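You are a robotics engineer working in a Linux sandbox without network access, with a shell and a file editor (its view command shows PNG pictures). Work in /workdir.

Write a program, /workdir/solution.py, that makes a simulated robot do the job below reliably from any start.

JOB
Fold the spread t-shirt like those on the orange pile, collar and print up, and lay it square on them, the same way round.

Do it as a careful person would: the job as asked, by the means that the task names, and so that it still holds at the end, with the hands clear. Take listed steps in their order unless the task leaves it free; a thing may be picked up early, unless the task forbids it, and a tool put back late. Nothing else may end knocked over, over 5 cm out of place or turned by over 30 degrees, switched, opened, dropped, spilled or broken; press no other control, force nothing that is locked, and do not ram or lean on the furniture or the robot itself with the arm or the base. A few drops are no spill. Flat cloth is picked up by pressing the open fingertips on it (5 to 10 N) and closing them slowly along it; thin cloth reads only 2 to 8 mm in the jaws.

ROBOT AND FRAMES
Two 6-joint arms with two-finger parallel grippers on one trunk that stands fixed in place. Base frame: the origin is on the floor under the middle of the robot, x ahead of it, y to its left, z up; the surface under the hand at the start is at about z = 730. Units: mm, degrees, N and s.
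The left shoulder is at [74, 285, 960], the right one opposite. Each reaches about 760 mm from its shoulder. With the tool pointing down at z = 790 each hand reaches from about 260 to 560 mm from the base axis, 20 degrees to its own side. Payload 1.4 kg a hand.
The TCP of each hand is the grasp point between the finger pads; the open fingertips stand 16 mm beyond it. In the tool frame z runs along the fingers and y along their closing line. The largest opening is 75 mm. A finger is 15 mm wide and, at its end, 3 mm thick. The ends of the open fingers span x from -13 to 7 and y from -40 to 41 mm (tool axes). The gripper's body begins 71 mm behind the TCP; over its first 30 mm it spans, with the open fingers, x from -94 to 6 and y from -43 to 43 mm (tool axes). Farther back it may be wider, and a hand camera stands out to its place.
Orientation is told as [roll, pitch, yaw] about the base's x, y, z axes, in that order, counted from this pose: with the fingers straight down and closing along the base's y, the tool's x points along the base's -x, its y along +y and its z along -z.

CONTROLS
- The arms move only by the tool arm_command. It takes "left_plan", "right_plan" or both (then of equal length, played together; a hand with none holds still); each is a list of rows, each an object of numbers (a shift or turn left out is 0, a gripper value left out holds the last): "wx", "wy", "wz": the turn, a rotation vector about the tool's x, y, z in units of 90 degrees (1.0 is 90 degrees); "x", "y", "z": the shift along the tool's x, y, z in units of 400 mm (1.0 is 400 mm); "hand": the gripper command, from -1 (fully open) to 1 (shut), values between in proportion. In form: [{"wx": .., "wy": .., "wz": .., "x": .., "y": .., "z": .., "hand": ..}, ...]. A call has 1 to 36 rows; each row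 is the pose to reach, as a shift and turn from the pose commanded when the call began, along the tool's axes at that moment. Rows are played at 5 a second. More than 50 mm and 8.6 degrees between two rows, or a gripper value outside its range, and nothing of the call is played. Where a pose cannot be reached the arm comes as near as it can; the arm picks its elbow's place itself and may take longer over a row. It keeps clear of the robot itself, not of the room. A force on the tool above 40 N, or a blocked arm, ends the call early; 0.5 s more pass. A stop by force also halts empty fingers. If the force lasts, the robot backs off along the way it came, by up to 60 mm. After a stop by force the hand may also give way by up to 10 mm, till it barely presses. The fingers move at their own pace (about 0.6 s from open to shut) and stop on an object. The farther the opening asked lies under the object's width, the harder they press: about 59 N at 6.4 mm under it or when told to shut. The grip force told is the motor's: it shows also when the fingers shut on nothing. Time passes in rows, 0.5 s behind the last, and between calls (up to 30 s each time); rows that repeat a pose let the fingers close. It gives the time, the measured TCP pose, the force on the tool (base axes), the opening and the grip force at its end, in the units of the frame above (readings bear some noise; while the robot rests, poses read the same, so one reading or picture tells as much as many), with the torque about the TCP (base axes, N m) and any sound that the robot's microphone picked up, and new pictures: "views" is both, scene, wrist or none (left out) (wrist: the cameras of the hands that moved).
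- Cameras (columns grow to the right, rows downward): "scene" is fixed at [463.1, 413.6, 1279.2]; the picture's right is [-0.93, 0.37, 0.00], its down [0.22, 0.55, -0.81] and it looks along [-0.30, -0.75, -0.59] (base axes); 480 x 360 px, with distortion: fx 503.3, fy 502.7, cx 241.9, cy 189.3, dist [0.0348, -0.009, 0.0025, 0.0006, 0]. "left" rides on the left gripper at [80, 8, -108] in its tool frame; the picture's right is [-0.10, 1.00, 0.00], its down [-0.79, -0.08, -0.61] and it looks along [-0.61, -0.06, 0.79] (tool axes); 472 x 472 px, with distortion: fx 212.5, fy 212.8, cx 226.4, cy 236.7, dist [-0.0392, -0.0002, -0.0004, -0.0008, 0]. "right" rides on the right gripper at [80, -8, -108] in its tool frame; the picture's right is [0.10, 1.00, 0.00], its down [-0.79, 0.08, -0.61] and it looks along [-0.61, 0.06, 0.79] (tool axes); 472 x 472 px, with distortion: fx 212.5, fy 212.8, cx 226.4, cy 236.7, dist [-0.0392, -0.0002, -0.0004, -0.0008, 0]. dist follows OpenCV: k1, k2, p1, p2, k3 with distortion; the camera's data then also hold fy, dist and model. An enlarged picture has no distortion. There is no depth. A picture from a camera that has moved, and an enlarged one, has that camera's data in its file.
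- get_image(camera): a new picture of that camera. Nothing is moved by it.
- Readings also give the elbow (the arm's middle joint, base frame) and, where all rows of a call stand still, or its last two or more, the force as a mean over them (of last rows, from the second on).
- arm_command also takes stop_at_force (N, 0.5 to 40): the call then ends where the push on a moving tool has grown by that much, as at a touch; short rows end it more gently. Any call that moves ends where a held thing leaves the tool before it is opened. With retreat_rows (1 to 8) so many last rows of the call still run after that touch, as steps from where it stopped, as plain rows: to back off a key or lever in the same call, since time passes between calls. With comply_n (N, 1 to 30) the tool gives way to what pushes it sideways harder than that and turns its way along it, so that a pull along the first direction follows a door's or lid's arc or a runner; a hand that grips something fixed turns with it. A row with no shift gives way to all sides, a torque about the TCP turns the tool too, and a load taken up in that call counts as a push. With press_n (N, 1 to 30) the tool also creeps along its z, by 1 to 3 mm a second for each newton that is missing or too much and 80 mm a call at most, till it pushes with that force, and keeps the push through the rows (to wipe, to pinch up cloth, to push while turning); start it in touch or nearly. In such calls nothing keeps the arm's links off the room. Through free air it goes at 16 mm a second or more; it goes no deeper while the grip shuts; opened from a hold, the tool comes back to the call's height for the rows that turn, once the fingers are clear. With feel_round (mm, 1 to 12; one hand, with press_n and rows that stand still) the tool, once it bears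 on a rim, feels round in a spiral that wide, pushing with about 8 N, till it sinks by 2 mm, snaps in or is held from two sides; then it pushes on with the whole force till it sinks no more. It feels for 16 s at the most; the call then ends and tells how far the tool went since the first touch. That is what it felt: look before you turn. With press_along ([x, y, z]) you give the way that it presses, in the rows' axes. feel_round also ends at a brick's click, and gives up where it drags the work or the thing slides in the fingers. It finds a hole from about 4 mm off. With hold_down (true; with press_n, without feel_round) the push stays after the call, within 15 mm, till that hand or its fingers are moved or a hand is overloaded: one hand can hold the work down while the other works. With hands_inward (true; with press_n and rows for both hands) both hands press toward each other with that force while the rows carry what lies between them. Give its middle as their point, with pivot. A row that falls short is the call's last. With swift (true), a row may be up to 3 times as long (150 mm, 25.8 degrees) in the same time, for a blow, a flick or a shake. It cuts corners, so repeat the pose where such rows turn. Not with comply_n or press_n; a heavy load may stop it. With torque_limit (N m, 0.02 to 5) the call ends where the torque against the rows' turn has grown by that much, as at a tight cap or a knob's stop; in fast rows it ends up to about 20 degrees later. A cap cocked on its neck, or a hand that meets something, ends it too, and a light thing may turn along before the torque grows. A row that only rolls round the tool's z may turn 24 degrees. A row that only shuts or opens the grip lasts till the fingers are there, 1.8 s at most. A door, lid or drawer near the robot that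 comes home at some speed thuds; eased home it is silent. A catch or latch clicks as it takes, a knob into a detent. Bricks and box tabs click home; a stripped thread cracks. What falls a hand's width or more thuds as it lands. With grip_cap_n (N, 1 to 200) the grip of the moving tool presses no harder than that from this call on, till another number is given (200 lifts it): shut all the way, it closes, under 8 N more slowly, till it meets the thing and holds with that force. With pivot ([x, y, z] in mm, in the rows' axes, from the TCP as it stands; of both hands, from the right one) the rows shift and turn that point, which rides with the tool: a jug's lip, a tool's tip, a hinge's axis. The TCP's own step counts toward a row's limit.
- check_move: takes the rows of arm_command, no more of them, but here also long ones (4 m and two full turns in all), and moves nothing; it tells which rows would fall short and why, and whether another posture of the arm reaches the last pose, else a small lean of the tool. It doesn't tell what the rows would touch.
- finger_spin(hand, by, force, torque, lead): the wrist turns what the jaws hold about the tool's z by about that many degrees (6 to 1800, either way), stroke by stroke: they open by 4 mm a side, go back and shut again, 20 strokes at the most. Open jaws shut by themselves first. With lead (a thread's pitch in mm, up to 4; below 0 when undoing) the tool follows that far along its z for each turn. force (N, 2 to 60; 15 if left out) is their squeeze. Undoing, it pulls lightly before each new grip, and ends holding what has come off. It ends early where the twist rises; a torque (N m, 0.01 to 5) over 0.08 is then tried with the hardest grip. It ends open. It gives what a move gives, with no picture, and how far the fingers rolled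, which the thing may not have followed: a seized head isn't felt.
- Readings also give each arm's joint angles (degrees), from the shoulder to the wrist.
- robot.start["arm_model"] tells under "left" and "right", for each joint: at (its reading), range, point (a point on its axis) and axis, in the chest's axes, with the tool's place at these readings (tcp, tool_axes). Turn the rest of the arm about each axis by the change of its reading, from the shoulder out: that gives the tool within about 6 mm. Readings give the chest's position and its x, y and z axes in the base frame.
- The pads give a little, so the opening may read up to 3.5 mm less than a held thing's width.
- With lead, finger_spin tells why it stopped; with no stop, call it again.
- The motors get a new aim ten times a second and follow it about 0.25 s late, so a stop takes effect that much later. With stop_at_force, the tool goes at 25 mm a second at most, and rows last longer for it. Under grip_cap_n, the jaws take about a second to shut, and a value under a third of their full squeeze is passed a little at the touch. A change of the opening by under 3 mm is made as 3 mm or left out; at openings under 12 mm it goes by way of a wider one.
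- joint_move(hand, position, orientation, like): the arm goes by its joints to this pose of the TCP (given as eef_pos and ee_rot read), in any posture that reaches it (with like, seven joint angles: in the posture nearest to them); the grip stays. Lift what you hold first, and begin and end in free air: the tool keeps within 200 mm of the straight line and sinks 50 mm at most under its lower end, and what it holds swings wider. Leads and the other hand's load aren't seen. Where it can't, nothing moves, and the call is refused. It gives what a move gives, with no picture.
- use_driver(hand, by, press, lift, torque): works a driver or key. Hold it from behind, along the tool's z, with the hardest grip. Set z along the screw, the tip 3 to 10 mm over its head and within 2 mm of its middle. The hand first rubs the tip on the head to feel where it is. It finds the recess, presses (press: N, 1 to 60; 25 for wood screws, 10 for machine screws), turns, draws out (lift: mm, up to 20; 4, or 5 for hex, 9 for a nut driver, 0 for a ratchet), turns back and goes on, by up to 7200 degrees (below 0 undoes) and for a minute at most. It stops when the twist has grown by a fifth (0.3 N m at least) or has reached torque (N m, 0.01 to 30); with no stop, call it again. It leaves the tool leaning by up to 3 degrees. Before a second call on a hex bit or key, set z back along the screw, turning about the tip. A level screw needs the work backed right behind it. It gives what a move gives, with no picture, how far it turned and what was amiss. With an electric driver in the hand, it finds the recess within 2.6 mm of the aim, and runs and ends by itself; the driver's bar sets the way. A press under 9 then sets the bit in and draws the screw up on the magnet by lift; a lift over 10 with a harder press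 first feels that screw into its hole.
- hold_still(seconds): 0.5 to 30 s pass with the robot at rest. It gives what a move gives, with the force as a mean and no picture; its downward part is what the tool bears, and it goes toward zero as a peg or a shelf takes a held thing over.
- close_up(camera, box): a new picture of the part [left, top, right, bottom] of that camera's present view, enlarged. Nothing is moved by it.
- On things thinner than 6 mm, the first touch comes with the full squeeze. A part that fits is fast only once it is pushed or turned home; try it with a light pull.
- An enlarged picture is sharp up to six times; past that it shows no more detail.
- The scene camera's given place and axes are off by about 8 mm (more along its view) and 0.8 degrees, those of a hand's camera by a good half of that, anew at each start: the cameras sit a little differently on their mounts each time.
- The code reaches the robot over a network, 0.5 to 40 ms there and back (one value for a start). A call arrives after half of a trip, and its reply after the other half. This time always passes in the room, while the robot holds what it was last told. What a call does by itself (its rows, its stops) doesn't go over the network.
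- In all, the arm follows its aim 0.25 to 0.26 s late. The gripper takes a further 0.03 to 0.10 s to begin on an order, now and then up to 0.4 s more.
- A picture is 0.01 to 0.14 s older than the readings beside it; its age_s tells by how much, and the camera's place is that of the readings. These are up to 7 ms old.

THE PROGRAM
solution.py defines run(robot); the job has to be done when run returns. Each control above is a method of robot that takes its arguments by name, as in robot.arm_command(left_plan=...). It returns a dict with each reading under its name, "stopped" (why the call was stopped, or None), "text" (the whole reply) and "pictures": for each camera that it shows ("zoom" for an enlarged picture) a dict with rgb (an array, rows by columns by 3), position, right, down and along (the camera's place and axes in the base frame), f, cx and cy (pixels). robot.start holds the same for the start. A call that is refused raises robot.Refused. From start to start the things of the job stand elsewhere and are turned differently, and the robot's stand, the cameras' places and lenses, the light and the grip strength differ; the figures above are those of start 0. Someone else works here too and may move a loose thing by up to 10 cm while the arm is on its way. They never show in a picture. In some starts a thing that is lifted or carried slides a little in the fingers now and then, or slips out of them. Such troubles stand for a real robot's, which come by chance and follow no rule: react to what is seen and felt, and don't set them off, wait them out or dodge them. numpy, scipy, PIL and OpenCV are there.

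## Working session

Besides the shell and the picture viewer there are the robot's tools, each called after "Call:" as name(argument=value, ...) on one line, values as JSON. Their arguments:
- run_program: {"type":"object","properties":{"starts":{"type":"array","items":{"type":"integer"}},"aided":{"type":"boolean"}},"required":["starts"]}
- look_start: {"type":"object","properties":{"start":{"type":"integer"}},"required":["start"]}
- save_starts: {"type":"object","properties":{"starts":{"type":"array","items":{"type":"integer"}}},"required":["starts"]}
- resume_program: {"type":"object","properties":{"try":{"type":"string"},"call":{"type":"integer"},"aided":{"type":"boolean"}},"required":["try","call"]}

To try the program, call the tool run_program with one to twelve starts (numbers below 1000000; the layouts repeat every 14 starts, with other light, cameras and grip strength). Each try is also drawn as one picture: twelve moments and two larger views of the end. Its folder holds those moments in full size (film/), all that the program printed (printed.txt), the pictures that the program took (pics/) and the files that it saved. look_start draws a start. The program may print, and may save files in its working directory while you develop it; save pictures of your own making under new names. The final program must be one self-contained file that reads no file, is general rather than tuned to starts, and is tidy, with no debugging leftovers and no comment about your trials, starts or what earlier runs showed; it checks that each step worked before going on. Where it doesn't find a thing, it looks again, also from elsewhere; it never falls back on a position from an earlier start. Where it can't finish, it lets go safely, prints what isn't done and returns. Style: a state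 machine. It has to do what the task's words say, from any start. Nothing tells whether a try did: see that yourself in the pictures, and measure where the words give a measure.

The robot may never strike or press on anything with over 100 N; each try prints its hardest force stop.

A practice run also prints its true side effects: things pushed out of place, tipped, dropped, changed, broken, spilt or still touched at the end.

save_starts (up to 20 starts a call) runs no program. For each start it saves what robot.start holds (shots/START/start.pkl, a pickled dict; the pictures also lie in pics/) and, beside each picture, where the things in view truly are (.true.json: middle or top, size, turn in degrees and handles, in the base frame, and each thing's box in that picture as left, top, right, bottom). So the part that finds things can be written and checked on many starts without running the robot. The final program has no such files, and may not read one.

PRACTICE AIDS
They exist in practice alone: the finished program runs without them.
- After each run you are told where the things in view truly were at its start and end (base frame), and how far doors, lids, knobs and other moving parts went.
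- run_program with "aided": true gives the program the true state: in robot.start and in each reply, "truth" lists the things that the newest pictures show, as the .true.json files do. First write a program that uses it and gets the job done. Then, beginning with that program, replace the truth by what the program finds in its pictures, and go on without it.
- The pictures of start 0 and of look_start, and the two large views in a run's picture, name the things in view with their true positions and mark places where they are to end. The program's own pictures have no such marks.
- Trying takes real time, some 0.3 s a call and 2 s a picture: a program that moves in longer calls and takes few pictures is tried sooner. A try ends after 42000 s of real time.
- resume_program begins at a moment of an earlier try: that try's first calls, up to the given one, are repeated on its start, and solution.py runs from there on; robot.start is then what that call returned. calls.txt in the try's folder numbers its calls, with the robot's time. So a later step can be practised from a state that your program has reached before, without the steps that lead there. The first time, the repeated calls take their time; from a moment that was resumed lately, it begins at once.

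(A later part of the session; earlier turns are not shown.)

```bash
cd /workdir && cat p4_motion.py p5_job.py
```

```text
# ---------------------------------------------------------------- motion

OPEN, SHUT = 75.0, 0.0
HOVER = 85.0
PINCH_FORCE = 7.0
PARK = {"left": (np.array([310.0, 430.0, 990.0]), tool(0, 5)), "right": (np.array([310.0, -430.0, 990.0]), tool(0, 5))}


class Interrupted(Exception):
    """A move ended early."""


def raised(pose, lift):
    return pose[0] + UP * lift, pose[1]


def subdivide(starts, routes, step, spin):
    """Rows through the routes' poses, the same number for each hand, none longer than step and spin."""
    paths, last = {side: [] for side in routes}, dict(starts)
    for poses in zip(*routes.values()):
        legs = {side: (p - last[side][0], turn_of(last[side][1].T @ R)) for side, (p, R) in zip(routes, poses)}
        count = max(max(np.linalg.norm(shift) / step, np.linalg.norm(w) / spin) for shift, w in legs.values())
        for side, (shift, w) in legs.items():
            p, R = last[side]
            shares = np.linspace(0, 1, max(1, int(np.ceil(count))) + 1)[1:]
            paths[side] += [(p + shift * share, R @ turn(w * share)) for share in shares]
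        last = dict(zip(routes, poses))
    return paths


class Hands:
    """Both arms, moved through true poses in the base frame."""

    def __init__(self, robot):
        self.robot = robot
        self.arms = {side: Arm(side, robot.start) for side in SIDES}

    def views(self, reply):
        return [View(picture, self.arms.get(name)) for name, picture in reply["pictures"].items()]

    def look(self, *cameras):
        return [view for camera in cameras for view in self.views(self.robot.get_image(camera=camera))]

    def send(self, paths, openings=None):
        """Command these poses row by row; an opening is one width or a width for each row."""
        count = len(next(iter(paths.values())))
        for first in range(0, count, 36):
            plans = {side: [self.arms[side].row(*pose) for pose in path[first:first + 36]]
                     for side, path in paths.items()}
            for side, opening in (openings or {}).items():
                for row, width in zip(plans[side], np.broadcast_to(opening, count)[first:]):
                    row["hand"] = float(1 - 2 * width / OPEN)
            reply = self.robot.arm_command(**{side + "_plan": plan for side, plan in plans.items()})
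            for arm in self.arms.values():
                arm.read(reply)
            for side, path in paths.items():
                self.arms[side].told = path[first:first + 36][-1]
                if reply["stopped"]:
                    self.arms[side].resync()
            if reply["stopped"]:
                for side in paths:
                    self.arms[side].goal = self.arms[side].pose
                raise Interrupted(reply["stopped"])

    def move(self, routes, openings=None, step=42.0, spin=7.5, rest=0):
        """Go through each hand's poses in straight lines."""
        paths = subdivide({side: self.arms[side].goal for side in routes}, routes, step, spin)
        aims = {side: self.arms[side].aims(path + path[-1:] * rest) for side, path in paths.items()}
        for side, route in routes.items():
            self.arms[side].goal = route[-1]
        self.send(subdivide({side: self.arms[side].told for side in routes}, aims, 49.0, 8.4), openings)

    def go(self, poses, openings=None, **pace):
        self.move({side: [pose] for side, pose in poses.items()}, openings, **pace)

    def settle(self, sides, tolerance=3.0):
        """Correct what the soft joints have left of the last move."""
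        arms = [self.arms[side] for side in sides]
        if max(np.linalg.norm(arm.goal[0] - arm.pose[0]) for arm in arms) > tolerance:
            self.go({arm.side: arm.goal for arm in arms})

    def grip(self, openings):
        self.send({side: [self.arms[side].told] * np.size(width) for side, width in openings.items()}, openings)

    def press(self, poses, force):
        """Come down from above onto these poses and bear on what lies there with about this force."""
        self.go({side: raised(pose, 25) for side, pose in poses.items()}, step=28.0)
        self.go({side: raised(pose, 12) for side, pose in poses.items()})
        arms = [self.arms[side] for side in poses]
        idle = {arm: np.clip(arm.force[2], -1, 3) for arm in arms}
        aims = {arm.side: arm.aims([raised(poses[arm.side], 3)]) for arm in arms}
        for arm in arms:
            arm.goal = poses[arm.side]
            aims[arm.side].append(arm.bearing_down(aims[arm.side][0], force))
        for _ in range(4):
            self.send(subdivide({arm.side: arm.told for arm in arms}, aims, 12.0, 4.0))
            short = {arm: np.clip(force + idle[arm] - arm.force[2], -4, 4) for arm in arms}
            if max(map(abs, short.values())) < 2.0:
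                break
            aims = {arm.side: [arm.bearing_down(arm.told, 0.8 * short[arm])] for arm in arms}

# ---------------------------------------------------------------- the job

PILE_TOP = TABLE + 60
WIDTH, DEPTH = 174.0, 198.0
FOLD = WIDTH / 2
FLIP_GRIPS = {"left": (368.0, FOLD + 5), "right": (60.0, FOLD + 5)}
FLIP_OPENING = 50.0
READY_ANGLE = 42.0
WORK_Y = 60.0
HANG = (222.0, 1045.0)
LAY = [(245.0, 1022.0), (400.0, 895.0), (510.0, 785.0), (552.0, 748.0)]
MIDDLE = np.array([185.0, 0.0])
GYRATION = 140.0
DRAG_SPOTS = [(50, 35), (60, 100), (100, 160), (125, 195), (170, 115), (235, 115), (300, 115), (365, 115), (365, 40)]


def dragged(pose, spots, moves, steps=8):
    """Middle and direction of the spread shirt after a fingertip has dragged each spot by each move."""
    finger, middle = np.array(spots, float), np.tile(place(pose, MIDDLE), (len(spots), 1))
    angle, step = np.full(len(spots), pose[2]), moves / steps
    for _ in range(steps):
        arm = finger - middle
        spin = (arm[:, 0] * step[:, 1] - arm[:, 1] * step[:, 0]) / (GYRATION ** 2 + (arm ** 2).sum(1))
        c, s = np.cos(spin), np.sin(spin)
        finger = finger + step
        middle = finger - np.c_[c * arm[:, 0] - s * arm[:, 1], s * arm[:, 0] + c * arm[:, 1]]
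        angle = angle + np.degrees(spin)
    return middle, angle


class Job:
    def __init__(self, robot):
        self.hands = Hands(robot)
        self.arms = self.hands.arms
        self.first = self.hands.views(robot.start)
        self.shape = self.shirt = self.pile = self.pile_middle = None

    # ------------------------------------------------------------ seeing

    def look_at(self, sights):
        """Pictures from each hand's (point, yaw, distance)."""
        poses = {side: self.arms[side].viewing(*sight) for side, sight in sights.items()}
        self.hands.go(poses, dict.fromkeys(poses, OPEN), rest=1)
        return self.hands.look(*poses)

    def overview(self, middle, distance=400.0):
        y = float(np.clip(middle[1], -60, 120))
        return self.look_at({"left": (at((middle[0], y + 150), CLOTH), -10, distance),
                             "right": (at((middle[0], y - 150), CLOTH), 10, distance)}) + self.hands.look("scene")

    def find_spread(self, views, angles=range(-180, 180, 6)):
        pose, score = search(views, mirrored(PATTERN), CLOTH, angles)
        pose, _, agree, _ = fit(spread_shape, pose, [40, 40, 10], views, rough=20.0)
        self.note("spread", pose, score, agree)
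        self.shape, self.shirt = spread_shape, pose
        return score

    def note(self, *things):
        pass

    def survey(self):
        views = self.overview((440, 30))
        self.find_spread(self.first + views)
        middle = place(self.shirt, MIDDLE)
        x, y = float(np.clip(middle[0], 380, 480)), float(np.clip(middle[1], -60, 120))
        views += self.look_at({"left": (at((x, y + 130), CLOTH), -70, 340), "right": (at((x, y - 130), CLOTH), 70, 340)})
        views += self.look_at({"left": (at((x + 60, y + 150), CLOTH), 35, 280),
                               "right": (at((x - 40, y - 150), CLOTH), -30, 280)})
        self.shirt, errors, agree, strain = fit(spread_shape, self.shirt, [40, 40, 10], self.first + views, learn=True)
        self.note("calibrated", self.shirt, agree, strain, *errors.values())
        for arm, error in errors.items():
            arm.error = error
            arm.goal = arm.pose
        self.find_pile()
        return "shift"

    def find_pile(self):
        self.hands.go({"right": PARK["right"]}, {"right": OPEN}, rest=1)
        views = self.hands.look("right", "scene")
        for view in views:
            view.ignore(*self.shape(self.shirt))
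        square = np.array([(-1, -1), (1, -1), (1, 1), (-1, 1)]) * 90.0
        pose, score = search(views, square, TABLE + 50, range(0, 90, 10))
        self.pile_middle = pose[:2]
        self.note("pile", pose, score)

    def measure_pile(self):
        views = []
        for yaw, distance in ((0, 340), (-50, 270)):
            views += self.look_at({"right": (at(self.pile_middle, PILE_TOP), yaw, distance)})
        for view in views:
            view.ignore(*self.shape(self.shirt))
        form = np.array([187, 166, PILE_TOP - 4])
        pose, score = search(views[:1], folded_shape(np.r_[0, 0, 0, form])[0], form[2], range(0, 360, 10), 6.0)
        middle = place(pose, (form[0] / 2, 0))
        ink = views[0].ink(middle, PILE_TOP)
        angle = pose[2] + 90 * np.round(wrap(bearing(ink - middle) - pose[2]) / 90)
        guess = np.r_[middle - heading(angle) * form[0] / 2, wrap(angle), form]
        self.pile, _, agree, _ = fit(folded_shape, guess, [20, 20, 10, 10, 10, 2], views)
        self.pile_middle = place(self.pile, (self.pile[3] / 2, 0))
        self.note("pile", self.pile, score, agree, ink - middle)

    def track(self, views, spread=(25, 25, 5)):
        """Fit the shirt's pose anew, its form kept."""
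        form = self.shirt[3:]
        pose, _, agree, _ = fit(lambda p: self.shape(np.r_[p, form]), self.shirt[:3], spread, views)
        return np.r_[pose, form], agree

    # ------------------------------------------------------------ handling

    def touches(self, spots, z, shirts=None):
        """Each hand's pose for its (uv, yaw) on the shirt."""
        poses = {}
        for side, (uv, yaw) in spots.items():
            shirt = shirts[side] if shirts else self.shirt
            poses[side] = self.arms[side].touching(at(place(shirt, uv), z), wrap(shirt[2] + yaw))
        return poses if all(poses.values()) else None

    def approach(self, spots, z, openings, force):
        """Press each hand on its (uv, yaw) of the shirt, checking from just above that it still lies there."""
        poses = self.touches(spots, z)
        if not poses:
            raise Trouble("the shirt lies out of reach")
        self.hands.move({side: [self.arms[side].holding(p + R @ FINGERTIP + UP * lift, R) for lift in (HOVER + 40, HOVER)]
                         for side, (p, R) in poses.items()}, dict.fromkeys(poses, OPEN), rest=1)
        views = self.hands.look(*poses)
        shirts = {}
        for side, view in zip(poses, views):
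            shirts[side], agree = self.track([view], (7, 7, 1.5))
            self.note("hover", side, shirts[side][:3], agree, place(shirts[side], spots[side][0]) - place(self.shirt, spots[side][0]))
        poses = self.touches(spots, z, shirts) or poses
        self.hands.go({side: raised(pose, 45) for side, pose in poses.items()}, openings)
        self.hands.press(poses, force)
        self.hands.look(*poses)
        return poses

    def pinch(self, openings, slides=None):
        """Close the pressed fingers along the cloth, each hand sliding as told meanwhile."""
        shares = np.linspace(0, 1, 6)[1:]
        paths = {}
        for side in openings:
            arm, slide = self.arms[side], at(slides[side], 0) if slides else np.zeros(3)
            paths[side] = [(arm.told[0] + slide * share, arm.told[1]) for share in shares]
            arm.goal = arm.goal[0] + slide, arm.goal[1]
        self.hands.send(paths, {side: width * (1 - shares) for side, width in openings.items()})
        self.hands.grip(dict.fromkeys(openings, SHUT))
        self.hands.look(*openings)
        if any(self.arms[side].opening < 1.0 for side in openings):
            raise Trouble("the fingers did not catch the cloth")

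    def take_edges(self, edges, z=CLOTH):
        """Take the cloth by its edge: one finger bears on it, the other sweeps the edge in from the table."""
        def poses_for(points):
            return {side: self.arms[side].touching(at(points[side] + outward[side] * (EDGE_OPENING / 2 - edge.bite), CLOTH),
                                                   wrap(self.shirt[2] + edge.yaw), least=edge.tilt)
                    for side, edge in edges.items()}

        outward = {side: heading(self.shirt[2] + edge.outward) for side, edge in edges.items()}
        points = {side: place(self.shirt, edge.uv) for side, edge in edges.items()}
        poses = poses_for(points)
        if not all(poses.values()):
            raise Trouble("the shirt lies out of reach")
        self.hands.move({side: [self.arms[side].holding(p + R @ FINGERTIP + UP * lift, R) for lift in (HOVER + 40, HOVER)]
                         for side, (p, R) in poses.items()}, dict.fromkeys(poses, OPEN), rest=1)
        for side, view in zip(poses, self.hands.look(*poses)):
            shirt, agree = self.track([view], (7, 7, 1.5))
            beyond = view.border(place(shirt, edges[side].uv), outward[side], z)
            self.note("hover", side, agree, place(shirt, edges[side].uv) - points[side], beyond)
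            points[side] = place(shirt, edges[side].uv) + outward[side] * (beyond or 0)
        poses = {side: pose or poses[side] for side, pose in poses_for(points).items()}
        openings = dict.fromkeys(edges, EDGE_OPENING)
        self.hands.go({side: raised(pose, 50) for side, pose in poses.items()}, openings)
        self.hands.press(poses, PINCH_FORCE)
        self.hands.look(*poses)
        before = {side: self.arms[side].tip[:2] - outward[side] * EDGE_OPENING / 2 for side in edges}
        self.pinch(openings, {side: -outward[side] * EDGE_OPENING / 2 for side in edges})
        drawn = np.mean([self.arms[side].tip[:2] - before[side] for side in edges], axis=0)
        self.note("drawn", drawn)
        self.shirt = np.r_[self.shirt[:2] + drawn, self.shirt[2:]]

    def release(self, sides, opening=45.0, away=(0, 0)):
        self.hands.look(*sides, "scene")
        self.hands.grip(dict.fromkeys(sides, opening))
        goals = {side: self.arms[side].goal for side in sides}
        self.hands.move({side: [self.arms[side].holding(p + R @ FINGERTIP + at(away, lift), R) for lift in (35, 110)]
                         for side, (p, R) in goals.items()}, step=30.0)

    # ------------------------------------------------------------ states

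    def ready(self):
        poses = self.touches({side: (uv, 0) for side, uv in FLIP_GRIPS.items()}, CLOTH)
        return bool(poses and gap(self.arms, poses) > 45 and all(R[2, 2] < -0.92 for _, R in poses.values()))

    def shift(self):
        self.find_spread(self.overview(place(self.shirt, MIDDLE)), self.shirt[2] + np.arange(-60, 61, 6))
        if self.ready():
            return "flip"
        middle = place(self.shirt, MIDDLE)
        goal = np.array([np.clip(middle[0], 445, 470), max(np.clip(middle[1], 0, 100), self.pile_middle[1] + 360)])
        spots = np.array([(u, v * sign) for u, v in DRAG_SPOTS for sign in (1, -1)], float)
        moves = np.array([heading(a) * d for a in range(0, 360, 10) for d in range(40, 281, 20)])
        uv, move = np.repeat(spots, len(moves), 0), np.tile(moves, (len(spots), 1))
        xy = place(self.shirt, uv)
        ends, angles = dragged(self.shirt, xy, move)
        length = np.linalg.norm(move, axis=1)
        pushing = ((mirrored(PATTERN)[:, None] - uv) * local(np.r_[0, 0, self.shirt[2]], move)).sum(2).max(0) / length
        cost = ((((ends - goal) / [18, 45]) ** 2).sum(1) + (wrap(angles - READY_ANGLE) / 7) ** 2
                + (length / 120) ** 2 + (pushing / 90) ** 2)
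        for k in np.argsort(cost)[:400]:
            for side, arm in self.arms.items():
                yaw = bearing(xy[k] + move[k] / 2 - arm.base[:2])
                route = [arm.touching(at(xy[k] + move[k] * share, CLOTH), yaw, 34) for share in (0, 0.5, 1)]
                if all(route) and min(p[0] for p, _ in route) > 265:
                    self.note("drag", side, uv[k], move[k], ends[k], angles[k], cost[k])
                    self.drag(side, route)
                    self.shirt = np.r_[place(np.r_[ends[k], angles[k]], -MIDDLE), angles[k]]
                    return "shift"
        raise Trouble("the shirt cannot be slid within reach")

    def drag(self, side, route):
        other = SIDES[side == "left"]
        self.hands.go({side: raised(route[0], HOVER), other: PARK[other]}, {side: SHUT})
        self.hands.press({side: route[0]}, 4.0)
        arm = self.arms[side]
        depth = arm.told[0][2] - arm.nudged(*route[0], -arm.error[:6])[0][2]
        told = [arm.nudged(*raised(pose, depth), -arm.error[:6]) for pose in route[1:]]
        self.hands.send(subdivide({side: arm.told}, {side: told}, 22.0, 7.5))
        arm.goal = route[-1]
        self.hands.go({side: raised(route[-1], HOVER)}, step=35.0)

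    def flip(self):
        openings = dict.fromkeys(SIDES, FLIP_OPENING)
        self.approach({side: (uv, 0) for side, uv in FLIP_GRIPS.items()}, CLOTH, openings, PINCH_FORCE)
        self.pinch(openings)
        left, right = (self.arms[side].tip[:2] for side in SIDES)
        middle, angle, half = (left + right) / 2, bearing(left - right), np.linalg.norm(left - right) / 2 + 1.5

        def carry(stations, **pace):
            self.hands.move({side: [self.arms[side].holding(at(xy + sign * half * heading(yaw), z), tool(yaw))
                                    for xy, z, yaw in stations] for side, sign in zip(SIDES, (1, -1))}, **pace)

        hang = np.array([HANG[0], WORK_Y + 15])
        carry([(middle, 790, angle)], step=25.0)
        carry([(middle + (hang - middle) * share, z, angle + (90 - angle) * spun)
               for share, z, spun in ((0, 900, 0.2), (0.2, 1000, 0.6), (0.5, HANG[1], 0.9), (1, HANG[1], 1))], step=32.0, rest=2)
        self.hands.look("scene")
        carry([(np.array([x, hang[1]]), z, 90) for x, z in LAY], step=27.0)
        self.release(SIDES)
        self.shape = flipped_shape
        self.shirt = np.array([LAY[-1][0] + 22 - FOLD, hang[1] - 215, 90, FOLD, FOLD])
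        return "side"

    def side(self):
        views = self.overview((400, WORK_Y))
        self.shirt, _, agree, _ = fit(flipped_shape, self.shirt, [30, 30, 8, 15, 15], views, rough=20.0)
        self.note("flipped", self.shirt, agree)
        top, bottom = WIDTH - self.shirt[3], WIDTH - 4 - self.shirt[4]
        self.take_edges(SIDE_EDGES)
        inward = -heading(self.shirt[2] + 90)
        self.shirt[:2] -= inward * PULL
        routes = {}
        for side, edge in SIDE_EDGES.items():
            u, v = edge.uv - heading(edge.outward) * edge.bite
            fold = top + (bottom - top) * u / LENGTH + SIDE_LOOP[side]
            routes[side] = [self.arms[side].holding(
                at(place(self.shirt, (u, fold + (v - fold) * np.cos(a))), CLOTH + 14 * a / np.pi + max(v - fold, 35) * 0.75 * np.sin(a)),
                tool(self.shirt[2] + edge.yaw * np.cos(a))) for a in np.radians([40, 65, 90, 115, 140, 160, 180])]
            if PULL:
                routes[side].insert(0, self.arms[side].holding(at(self.arms[side].tip[:2] - inward * PULL, CLOTH + 18),
                                                               tool(self.shirt[2] + edge.yaw)))
        self.hands.move(routes, step=25.0)
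        self.release(SIDES, 36.0, inward * 15)
        self.shape, self.shirt = strip_shape, np.r_[self.shirt, top, bottom]
        return HALVING

    def measure_strip(self):
        views = self.overview((470, WORK_Y))
        self.shirt, _, agree, _ = fit(strip_shape, self.shirt, [20, 20, 5, 8, 8, 20, 20], views, rough=20.0)
        self.note("strip", self.shirt, agree)
        return (self.shirt[5:7] - self.shirt[3:5]) / 2

    def halve1(self):
        top, bottom = self.measure_strip()
        self.hands.go({"right": PARK["right"]})
        self.take_edges({"left": COLLAR})
        held, arm = COLLAR.uv[0] + COLLAR.bite, self.arms["left"]
        fold = DEPTH + 14
        self.hands.move({"left": [arm.holding(
            at(place(self.shirt, (fold - (fold - held) * np.cos(a), (bottom - top) * a / np.pi)),
               CLOTH + 20 * a / np.pi + (fold - held) * 0.65 * np.sin(a)), tool(self.shirt[2] - 90))
            for a in np.radians([25, 45, 65, 90, 115, 140, 160, 180])]}, step=27.0)
        self.release(["left"], 36.0, heading(self.shirt[2]) * 20)
        self.shape = folded_shape
        self.shirt = np.r_[place(self.shirt, (LENGTH + 8, bottom)), self.shirt[2] - 180, DEPTH, WIDTH, TABLE + 12]
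        return "carry"

    def halve(self):
        top, bottom = self.measure_strip()
        self.take_edges({"left": Edge(np.array([18.0, self.shirt[5] - 9]), 150, -120, 30, 32),
                         "right": Edge(np.array([18.0, 9 - self.shirt[3]]), 220, -50, 30, 8)})
        across = {side: local(self.shirt, self.arms[side].tip[:2])[1] - top for side in SIDES}
        line = np.r_[place(self.shirt, (0, top)), self.shirt[2] + np.degrees((bottom - top) / LENGTH)]
        hem = (HEM_Y - line[1]) / heading(line[2])[1]

        def station(u, height, attitudes):
            return {side: self.arms[side].holding(at(place(line, (u, across[side])), CLOTH + height),
                                                  attitude(line[2] - 90, *attitudes[side])) for side in SIDES}

        def follow(stations, **pace):
            self.hands.move({side: [poses[side] for poses in stations] for side in SIDES}, **pace)

        lift, span = DRAW
        follow([station(28, 35, RISING), station((30 + hem - span) / 2, lift * 0.7, ALOFT), station(hem - span, lift, ALOFT)],
               step=25.0, rest=1)
        self.hands.look("left", "right", "scene")
        follow([station(hem - back, height, ALOFT) for back, height in ARC] + [station(hem - LAND, 20, LANDING)], step=25.0)
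        self.release(SIDES, 36.0, heading(line[2]) * 15)
        self.shape = folded_shape
        self.shirt = np.r_[place(line, (hem + 8, 0)), line[2] - 180, DEPTH, WIDTH, TABLE + 12]
        self.hands.go({"left": self.arms["left"].holding(self.arms["left"].tip + (0, 150, 60), tool(-10))})
        return "carry"

    def carry(self):
        self.measure_pile()
        views = self.overview(place(self.shirt, (DEPTH / 2, 0)) - (40, 0), 360.0)
        self.shirt, _, agree, _ = fit(folded_shape, self.shirt, [25, 25, 6, 20, 20, 2], views, rough=20.0)
        self.note("bundle", self.shirt, agree)
        self.hands.go({"left": PARK["left"]})
        arm, yaw, out = self.arms["right"], self.shirt[2] + 90, heading(self.shirt[2])
        edge = place(self.shirt, (self.shirt[3], 0))
        across = tool(yaw, 0, BITE_ROLL)[:, 1] * OPEN / 2
        pose = arm.touching(at(edge + out * 15, TABLE + 1) + across, yaw, roll=BITE_ROLL)
        self.hands.move({"right": [arm.holding(pose[0] + UP * 110, pose[1]), raised(pose, 45)]})
        self.hands.press({"right": pose}, 3.0)
        self.hands.look("right")
        shift = at(-out * BITE_SLIDE, 0)
        self.hands.send({"right": [(arm.told[0] + shift * k, arm.told[1]) for k in (0.33, 0.66, 1)]})
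        shares = np.linspace(0, 1, 6)[1:]
        self.hands.send({"right": [(arm.told[0] - across * k, arm.told[1]) for k in shares]}, {"right": OPEN * (1 - shares)})
        self.hands.grip({"right": SHUT})
        self.hands.look("right")
        arm.goal = arm.pose
        start, spin = arm.tip[:2], wrap(self.pile[2] - self.shirt[2])
        u, v = local(self.shirt, start)
        self.note("bite", u, v)
        u += (self.pile[3] - self.shirt[3]) / 2
        route = [(start + out * 10, 40, 0), (start + out * 10, LIFT, 0.1), (place(self.pile, (-65, -170)), LIFT, 0.85),
                 (place(self.pile, (-60, v)), LIFT, 1)]
        self.hands.move({"right": [arm.holding(at(xy, TABLE + z), tool(yaw + spin * k, 0, BITE_ROLL)) for xy, z, k in route]},
                        step=28.0, rest=2)
        self.hands.look("scene", "right")
        lay = [(0, LIFT - 60), (0.38 * u, (LIFT - 60) * 0.8), (0.7 * u, 55), (0.88 * u, 32), (u, 18)]

        def laying(along, z):
            tip = at(place(self.pile, (along, v)), PILE_TOP + z)
            for roll in np.arange(BITE_ROLL, -21, -5):
                R = tool(yaw + spin, 0, roll)
                if arm.clears(tip - R @ FINGERTIP, R):
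                    break
            return arm.holding(tip, R)

        self.hands.move({"right": [laying(*point) for point in lay]}, step=20.0)
        self.hands.look("right")
        self.hands.grip({"right": 40.0})
        self.hands.move({"right": [laying(u + 22, 32), laying(u + 40, 65), laying(u + 40, 130)]}, step=20.0)
        return "inspect"

    def inspect(self):
        for yaw, distance in ((0, 340), (-50, 270)):
            self.look_at({"right": (at(self.pile_middle, PILE_TOP), yaw, distance)})
        self.hands.look("scene")
        return None


def attitude(yaw, skew, tilt, roll):
    return tool(yaw + skew, 0, roll) @ turn([0, -tilt, 0])


Edge = namedtuple("Edge", "uv outward yaw bite tilt", defaults=[-30])
EDGE_OPENING = 48.0
SIDE_EDGES = {"left": Edge(np.array([370.0, HALF_BODY]), 90, 0, 27), "right": Edge(np.array([130.0, 221.4]), 58, -32, 30)}
SIDE_LOOP = {"left": 8.0, "right": 14.0}
COLLAR = Edge(np.array([15.0, 0.0]), 180, -90, 28)
RISING = {"left": (-25, 33, -10), "right": (30, 14, 22)}
ALOFT = {"left": (5, 15, -33), "right": (18, 24, 30)}
LANDING = {"left": (3, 20, -30), "right": (20, 28, 30)}
HEM_Y, LAND, PULL = 110.0, 30.0, 20.0
DRAW, ARC = (150.0, 280.0), [(185, 145), (120, 112), (65, 65)]
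HALVING, BITE_ROLL, BITE_SLIDE, LIFT = "halve", 40.0, 35.0, 185.0


def run(robot):
    job, state = Job(robot), "survey"
    while state:
        state = getattr(job, state)()
```

```bash
cd /workdir && cat wrap.py mock.py show.py stage.py solution.py build.sh; ls runs | tail -15
```

```text
"""Development wrapper: logs, pickles and variants around core.py."""
import os, pickle, time, traceback, glob, re, shutil
import numpy as np, cv2
import core
np.set_printoptions(precision=1,suppress=True,linewidth=200)
def log(*a):
    with open('log.txt','a') as f: print(*[round(float(x),2) if isinstance(x,float) else x for x in a],file=f)
class Spy:
    def __init__(s,robot): s.r=robot; s.start=robot.start; s.Refused=robot.Refused; s.job=None; s.state='start'; s.n=0; s.k=0; s.trace=[]; s.t0=time.time(); s.last=robot.start; s.keep(robot.start)
    def keep(s,rep):
        for name,pic in (rep.get('pictures') or {}).items():
            d={k:v for k,v in rep.items() if k not in('pictures','text','arm_model')}; d['cam']=name
            d['pic']=dict(pic,rgb=cv2.imencode('.png',pic['rgb'][...,::-1])[1])
            if s.job: d['error']={h:a.error.copy() for h,a in s.job.arms.items()}
            pickle.dump(d,open('v_%03d_%s_%s.pkl'%(s.k,s.state,name),'wb')); s.k+=1
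        for t in rep.get('truth') or []:
            if 'neck' in t:
                now=np.r_[t['centre'],t['top_z'],t['neck'],np.ravel([c[:2] for c in t['own_corners']])].astype(int)
                if np.abs(now-s.__dict__.get('tr',0)).max()>2: s.tr=now; log('      T mid',now[:3],'top',now[3],'neck',now[4:7],'hem',now[7:11],'slv',now[11:])
                break
    def __getattr__(s,name):
        f=getattr(s.r,name)
        def call(**kw):
            s.n+=1
            try: rep=f(**kw)
            except s.Refused as e: log('REFUSED',name,e); raise
            if name=='get_image': pass
            else:
                out=[]
                for h in core.SIDES:
                    if h+'_plan' in kw:
                        a=s.job.arms[h]; r=kw[h+'_plan'][-1]; p,R=a.told
                        told=(p+R@np.array([r['x'],r['y'],r['z']])*400,R@core.turn(np.array([r['wx'],r['wy'],r['wz']])*90))
                        a.read(rep); s.trace.append(dict(n=s.n,state=s.state,side=h,told=told,before=a.told,reading=a.reading,goal=a.goal,pose=a.pose,F=rep[h+'_force'],M=rep[h+'_wrist_torque'],press='press_n' in kw,rows=len(kw[h+'_plan']),op=rep[h+'_opening'],stop=rep['stopped']))
                        out.append('%s tip%s err%s told%s F%s op %.1f/%.0f'%(h[0],a.tip.round().astype(int).tolist(),(a.pose[0]-a.goal[0]).round().astype(int).tolist(),(told[0]-a.reading[0]).round().astype(int).tolist(),np.round(rep[h+'_force']).astype(int).tolist(),rep[h+'_opening'],rep[h+'_grip_force']))
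                log('  #%d t%.1f r%d %s%s'%(s.n,rep['time_s'],time.time()-s.t0,'P ' if 'press_n' in kw else '',' | '.join(out).replace(', ',',')),'STOP '+rep['stopped'] if rep['stopped'] else '')
                pickle.dump(s.trace,open('trace.pkl','wb'))
            s.last={**{k:v for k,v in s.last.items() if k not in('pictures','truth')},**rep}; s.keep(s.last)
            return rep
        return call
def key(rep): return '%.1f_%.1f_%.1f'%(rep['time_s'],rep['left_eef_pos'][0],rep['right_eef_pos'][0])
def main(robot,vary=None,until=None):
    start=int(re.search(r'start(\d+)',os.getcwd()).group(1)); shutil.copy(core.__file__,'core_used.py')
    if vary: log('variant',vary(start))
    core.Job.note=lambda self,*a: log('  >',*a)
    spy=Spy(robot); state='survey'
    if robot.start['time_s']>1:
        saved=[pickle.load(open(f,'rb')) for f in glob.glob('/workdir/runs/*_start%d/state_*.pkl'%start)]
        t,state,blob=min(saved,key=lambda d:abs(d[0]-robot.start['time_s'])); job=pickle.loads(blob); job.hands.robot=spy; log('resumed',t,robot.start['time_s'],state)
    else: job=core.Job(spy)
    spy.job=job; n=0
    try:
        while state and state!=until and n<40:
            log('==',state,'after call',spy.n); spy.state=state; n+=1
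            job.hands.robot=None; pickle.dump((spy.last['time_s'],state,pickle.dumps(job)),open('state_%02d_%s.pkl'%(n,state),'wb')); job.hands.robot=spy
            state=job.step(state) if hasattr(job,'step') else getattr(job,state)()
    except Exception as e:
        log(traceback.format_exc()); print(state,repr(e)[:150])
    print('end',state,'t=%.0f real=%.0f'%(spy.last['time_s'],time.time()-spy.t0))
import pickle,sys,copy,traceback
import core,os,solution
from core import *
np.set_printoptions(precision=0,suppress=True,linewidth=200)
L=pickle.load(open('tmp/layouts.pkl','rb'))
class Refused(Exception): pass
class Mock:
    Refused=Refused
    def __init__(s,k):
        s.start=pickle.load(open(f'shots/{k}/start.pkl','rb')); s.arms={h:Arm(h,s.start) for h in SIDES}
        s.pose={h:s.arms[h].reading for h in SIDES}; s.op={h:75. for h in SIDES}; s.t=0; s.pile=np.r_[L[k][1][0]+90,L[k][1][1],180,187,166,785.]
        s.mount={}
        for h in SIDES:
            pic=s.start['pictures'][h]; p,R=s.pose[h]
            s.mount[h]=(R.T@(np.array(pic['position'])-p),R.T@np.array([pic['right'],pic['down'],pic['along']]).T)
        s.job=None; s.truth=L[k][0]; s.state='survey'; s.stats={}; s.calls=0; s.pics=0
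    def reply(s,cams=()):
        r={'stopped':None,'text':'','time_s':s.t,'pictures':{}}
        for h in SIDES:
            p,R=s.pose[h]; r[h+'_eef_pos']=p; r[h+'_ee_rot']=Rotation.from_matrix(R@tool(0).T).as_euler('xyz',degrees=True)
            r[h+'_opening']=max(s.op[h],3.); r[h+'_force']=[0,0,max(0,(738-(p+R@FINGERTIP)[2])*.6)]; r[h+'_grip_force']=10
        for c in cams:
            s.pics+=1
            pic=dict(s.start['pictures'][c]); img=np.full_like(pic['rgb'],150)
            if c in SIDES:
                p,R=s.pose[c]; A=R@s.mount[c][1]; pic.update(position=p+R@s.mount[c][0],right=A[:,0],down=A[:,1],along=A[:,2])
            pic['rgb']=img; v=View(pic)
            u=np.mgrid[:img.shape[0],:img.shape[1]][::-1].reshape(2,-1).T; key=(c,)
            if key not in s.__dict__.setdefault('rays',{}): s.rays[key]=v.rays(u)
            shirt=spread_shape(s.truth) if s.state=='survey' else s.job.shape(s.job.shirt)
            ink=(place(s.pile,[(100,-50),(145,-50),(145,50),(100,50)]),785)
            for (poly,z),col in ((shirt,(220,120,50)),(folded_shape(s.pile),(220,120,50)),(ink,(90,70,140))):
                g=v.ground(s.rays[key],z); M=np.zeros((2400,2400),np.uint8); cv2.fillPoly(M,[np.round((poly+[200,1200]-0.5)*8).astype(np.int32)],1,shift=3)
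                gi=np.clip(g+[200,1200],0,2399).astype(int); img.reshape(-1,3)[M[gi[:,1],gi[:,0]]>0]=col
            r['pictures'][c]=pic
        return r
    def get_image(s,camera): return {'pictures':s.reply([camera])['pictures']}
    def hold_still(s,seconds): s.t+=seconds; return s.reply()
    def arm_command(s,left_plan=None,right_plan=None,views=None,**kw):
        plans={h:p for h,p in zip(SIDES,(left_plan,right_plan)) if p}; base=dict(s.pose); n=len(next(iter(plans.values()))); assert n<=36 and all(len(p)==n for p in plans.values())
        st=s.stats.setdefault(s.state,dict(gap=999,bad=0,t=0)); st['t']+=n*.2+.5; s.calls+=1
        for i in range(n):
            for h,pl in plans.items():
                r=pl[i]; p,R=base[h]; q=(p+R@np.array([r['x'],r['y'],r['z']])*400,R@turn(np.array([r['wx'],r['wy'],r['wz']])*90))
                assert np.linalg.norm(q[0]-s.pose[h][0])<50 and np.linalg.norm(turn_of(q[1].T@s.pose[h][1]))<8.6
                s.pose[h]=q; s.op[h]=(1-r['hand'])*37.5 if 'hand' in r else s.op[h]
                a=s.arms[h].posture(*q)[0]; lim=s.arms[h].limits; c=q[0]+HAND_BALLS[:,:3]@q[1].T
                if a[2]<15 or np.any(a<lim[:,0]+1) or np.any(a>lim[:,1]-1) or np.any(np.linalg.norm(c-np.clip(c,*SHELF),axis=1)<HAND_BALLS[:,3]):
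                    st['bad']+=1; st['eg']=(h,q[0].round().tolist(),a.round().tolist())
            st['gap']=min(st['gap'],round(gap(s.arms,s.pose)))
            if os.environ.get('GAP')==s.state: print(s.calls,i,round(gap(s.arms,s.pose)),[(s.pose[h][0].round().tolist(),round(np.degrees(np.arccos(-s.pose[h][1][2,2])))) for h in SIDES])
        s.t+=n*.2+.5
        return s.reply({'wrist':list(plans),'both':list(plans)+['scene'],'scene':['scene']}.get(views,()))
core.FRICTION_LAG[:]=0.01
core.Arm.resync=lambda self: setattr(self,'told',self.reading)
for k in map(int,sys.argv[2:] or range(14)):
    if os.environ.get('VARY'): solution.vary(k)
    m=Mock(k); job=m.job=Job(m); state='survey'
    if sys.argv[1]=='v': job.note=lambda *a: print('   ',*a)
    try:
        n=0
        while state and n<14: m.state=state; state=job.step(state) if hasattr(job,'step') else getattr(job,state)(); n+=1
    except Trouble as e: print('TROUBLE',m.state,e)
    print(k,'t=%.0f calls %d pics %d'%(m.t,m.calls,m.pics),' '.join(f"{n}:{v['gap']}"+(f"!{v['bad']}{v['eg']}" if v['bad'] else '') for n,v in m.stats.items()))
import pickle,glob,sys,os,cv2,numpy as np
from core import *
from mont import mont
np.set_printoptions(precision=1,suppress=True,linewidth=200)
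_st=pickle.load(open('/workdir/shots/0/start.pkl','rb'))
def load(f,error=None):
    d=pickle.load(open(f,'rb')); pic=dict(d['pic'],rgb=cv2.imdecode(d['pic']['rgb'],1)[...,::-1].copy()); arm=None
    if d['cam'] in SIDES:
        arm=Arm(d['cam'],_st); arm.read(d)
        if error is not None: arm.error=error[d['cam']]
        elif 'error' in d: arm.error=d['error'][d['cam']]
    v=View(pic,arm); v.raw=pic['rgb']; v.d=d; v.name=f.split('/')[1].split('_start')[1]+' '+os.path.basename(f)[2:-4]; return v
def files(run,pat='*'): return sorted(glob.glob(f'/workdir/runs/{run}/v_{pat}.pkl'.replace('/workdir/','')))
def draw(v,shapes=(),edges=True):
    im=v.raw[...,::-1].copy()
    if edges and len(v.edge):
        for p in v.pixels(v.ground(v.edge,733),733): cv2.circle(im,(int(round(p[0])),int(round(p[1]))),1,(0,255,0),-1)
    for poly,z in shapes:
        pts=np.vstack([np.linspace(a,b,12) for a,b in zip(poly,np.roll(poly,-1,0))]); px=v.pixels(pts,z)
        for a,b in zip(px[:-1],px[1:]):
            if a[0]!=-9 and b[0]!=-9: cv2.line(im,tuple(np.round(a).astype(int).tolist()),tuple(np.round(b).astype(int).tolist()),(255,255,0),1)
    return im
def top(views,z,x0,x1,y0,y1,res=1.0):
    """orthophoto, +x up, +y left; each point from the view that sees it most steeply"""
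    xy=np.stack(np.meshgrid(np.arange(x1,x0,-res),np.arange(y1,y0,-res),indexing='ij'),-1).astype(float)
    out=np.zeros(xy.shape[:2]+(3,),np.uint8); best=np.full(xy.shape[:2],1e9)
    for v in views:
        px=v.pixels(xy,z); im=cv2.remap(v.raw,px[...,0],px[...,1],cv2.INTER_LINEAR); seen=cv2.remap(1-v.hidden,px[...,0],px[...,1],cv2.INTER_NEAREST)>0
        d=np.linalg.norm(xy-v.camera()[0][:2],axis=2); m=seen&(d<best); out[m]=im[m][:,::-1]; best[m]=d[m]
    return out
if __name__=='__main__':
    vs=[load(f) for a in sys.argv[3:] for f in files(*a.split(':'))]
    mont([v.raw[...,::-1] for v in vs],int(sys.argv[1]),h=int(sys.argv[2]) or None,labels=[v.name for v in vs])
# stage.py RUN STATE [res] [starts]: overhead picture from the overview taken in STATE
from show import *
import re
run,state=sys.argv[1:3]; res=float(sys.argv[3]) if len(sys.argv)>3 else 1.3
ims=[];lab=[]
for d in sorted(glob.glob(f'runs/{run}_start*'),key=lambda d:int(d.split('start')[1])):
    if len(sys.argv)>4 and d.split('start')[1] not in sys.argv[4:]: continue
    fs=files(d[5:],'*_'+state+'_*')
    if not fs: continue
    if state=='inspect':
        v=load([f for f in fs if 'right' in f][0]); T=[t for t in v.d.get('truth',[]) if 'size' in t]
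        pc=np.array(T[0]['centre'][:2]) if T else v.ground(np.array([[0,-.45,1]]),800)[0]
        im=top([v],805,pc[0]-160,pc[0]+150,pc[1]-150,pc[1]+150,res)
        c=pc+[-8,-4]; cv2.rectangle(im,(int((pc[1]+150-c[1]-84)/res),int((pc[0]+150-c[0]-94)/res)),(int((pc[1]+150-c[1]+84)/res),int((pc[0]+150-c[0]+94)/res)),(255,255,0))
    else:
        k=[i for i in range(len(fs)-2) if 'left' in fs[i] and 'right' in fs[i+1] and 'scene' in fs[i+2]]
        k=k[-1] if state=='shift' else k[0]
        vs=[load(f) for f in fs[k:k+2]]
        box={'shift':(180,740,-230,400),'side':(220,640,-200,320),'halve':(340,600,-180,290),'carry':(330,620,-130,200),'drape':(330,640,-200,320)}[state]
        im=top(vs,738,*box,res)
    ims.append(im); lab.append(d.split('start')[1])
mont(ims,max(1,min(len(ims),1300//ims[0].shape[1])),labels=lab)
import sys; sys.path.insert(0,'/workdir')
import wrap, core
A=dict(DRAW=(150.,280.),ARC=[(185,145),(120,112),(65,65)])
B=dict(DRAW=(220.,220.),ARC=[(185,175),(120,125),(65,70)])
C=dict(DRAW=(110.,308.),ARC=[(185,105),(120,90),(65,55)])
V={0:dict(A),1:dict(A,PULL=0,LIFT=150),2:dict(B),3:dict(B,PULL=0,BITE_SLIDE=25),4:dict(C),5:dict(C,PULL=0,LIFT=150),
   6:dict(A,BITE_SLIDE=25,LIFT=200),7:dict(A,PULL=0,BITE_ROLL=30),8:dict(HALVING='halve1'),9:dict(HALVING='halve1',LIFT=160),10:dict(B,LIFT=160),11:dict(HALVING='halve1',PULL=0,LIFT=200)}
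D={k:getattr(core,k) for v in V.values() for k in v}
def vary(s):
    v=V.get(s%14,{})
    for k,x in {**D,**v}.items(): setattr(core,k,x)
    return {k:x for k,x in v.items() if k!='ARC'}
def run(robot): wrap.main(robot,vary)
cat p1_head.py p2_arm.py p3_vision.py p4_motion.py p5_job.py > core.py
010_start7
010_start8
010_start9
011_start0
011_start1
011_start10
011_start11
011_start2
011_start3
011_start4
011_start5
011_start6
011_start7
011_start8
011_start9
```

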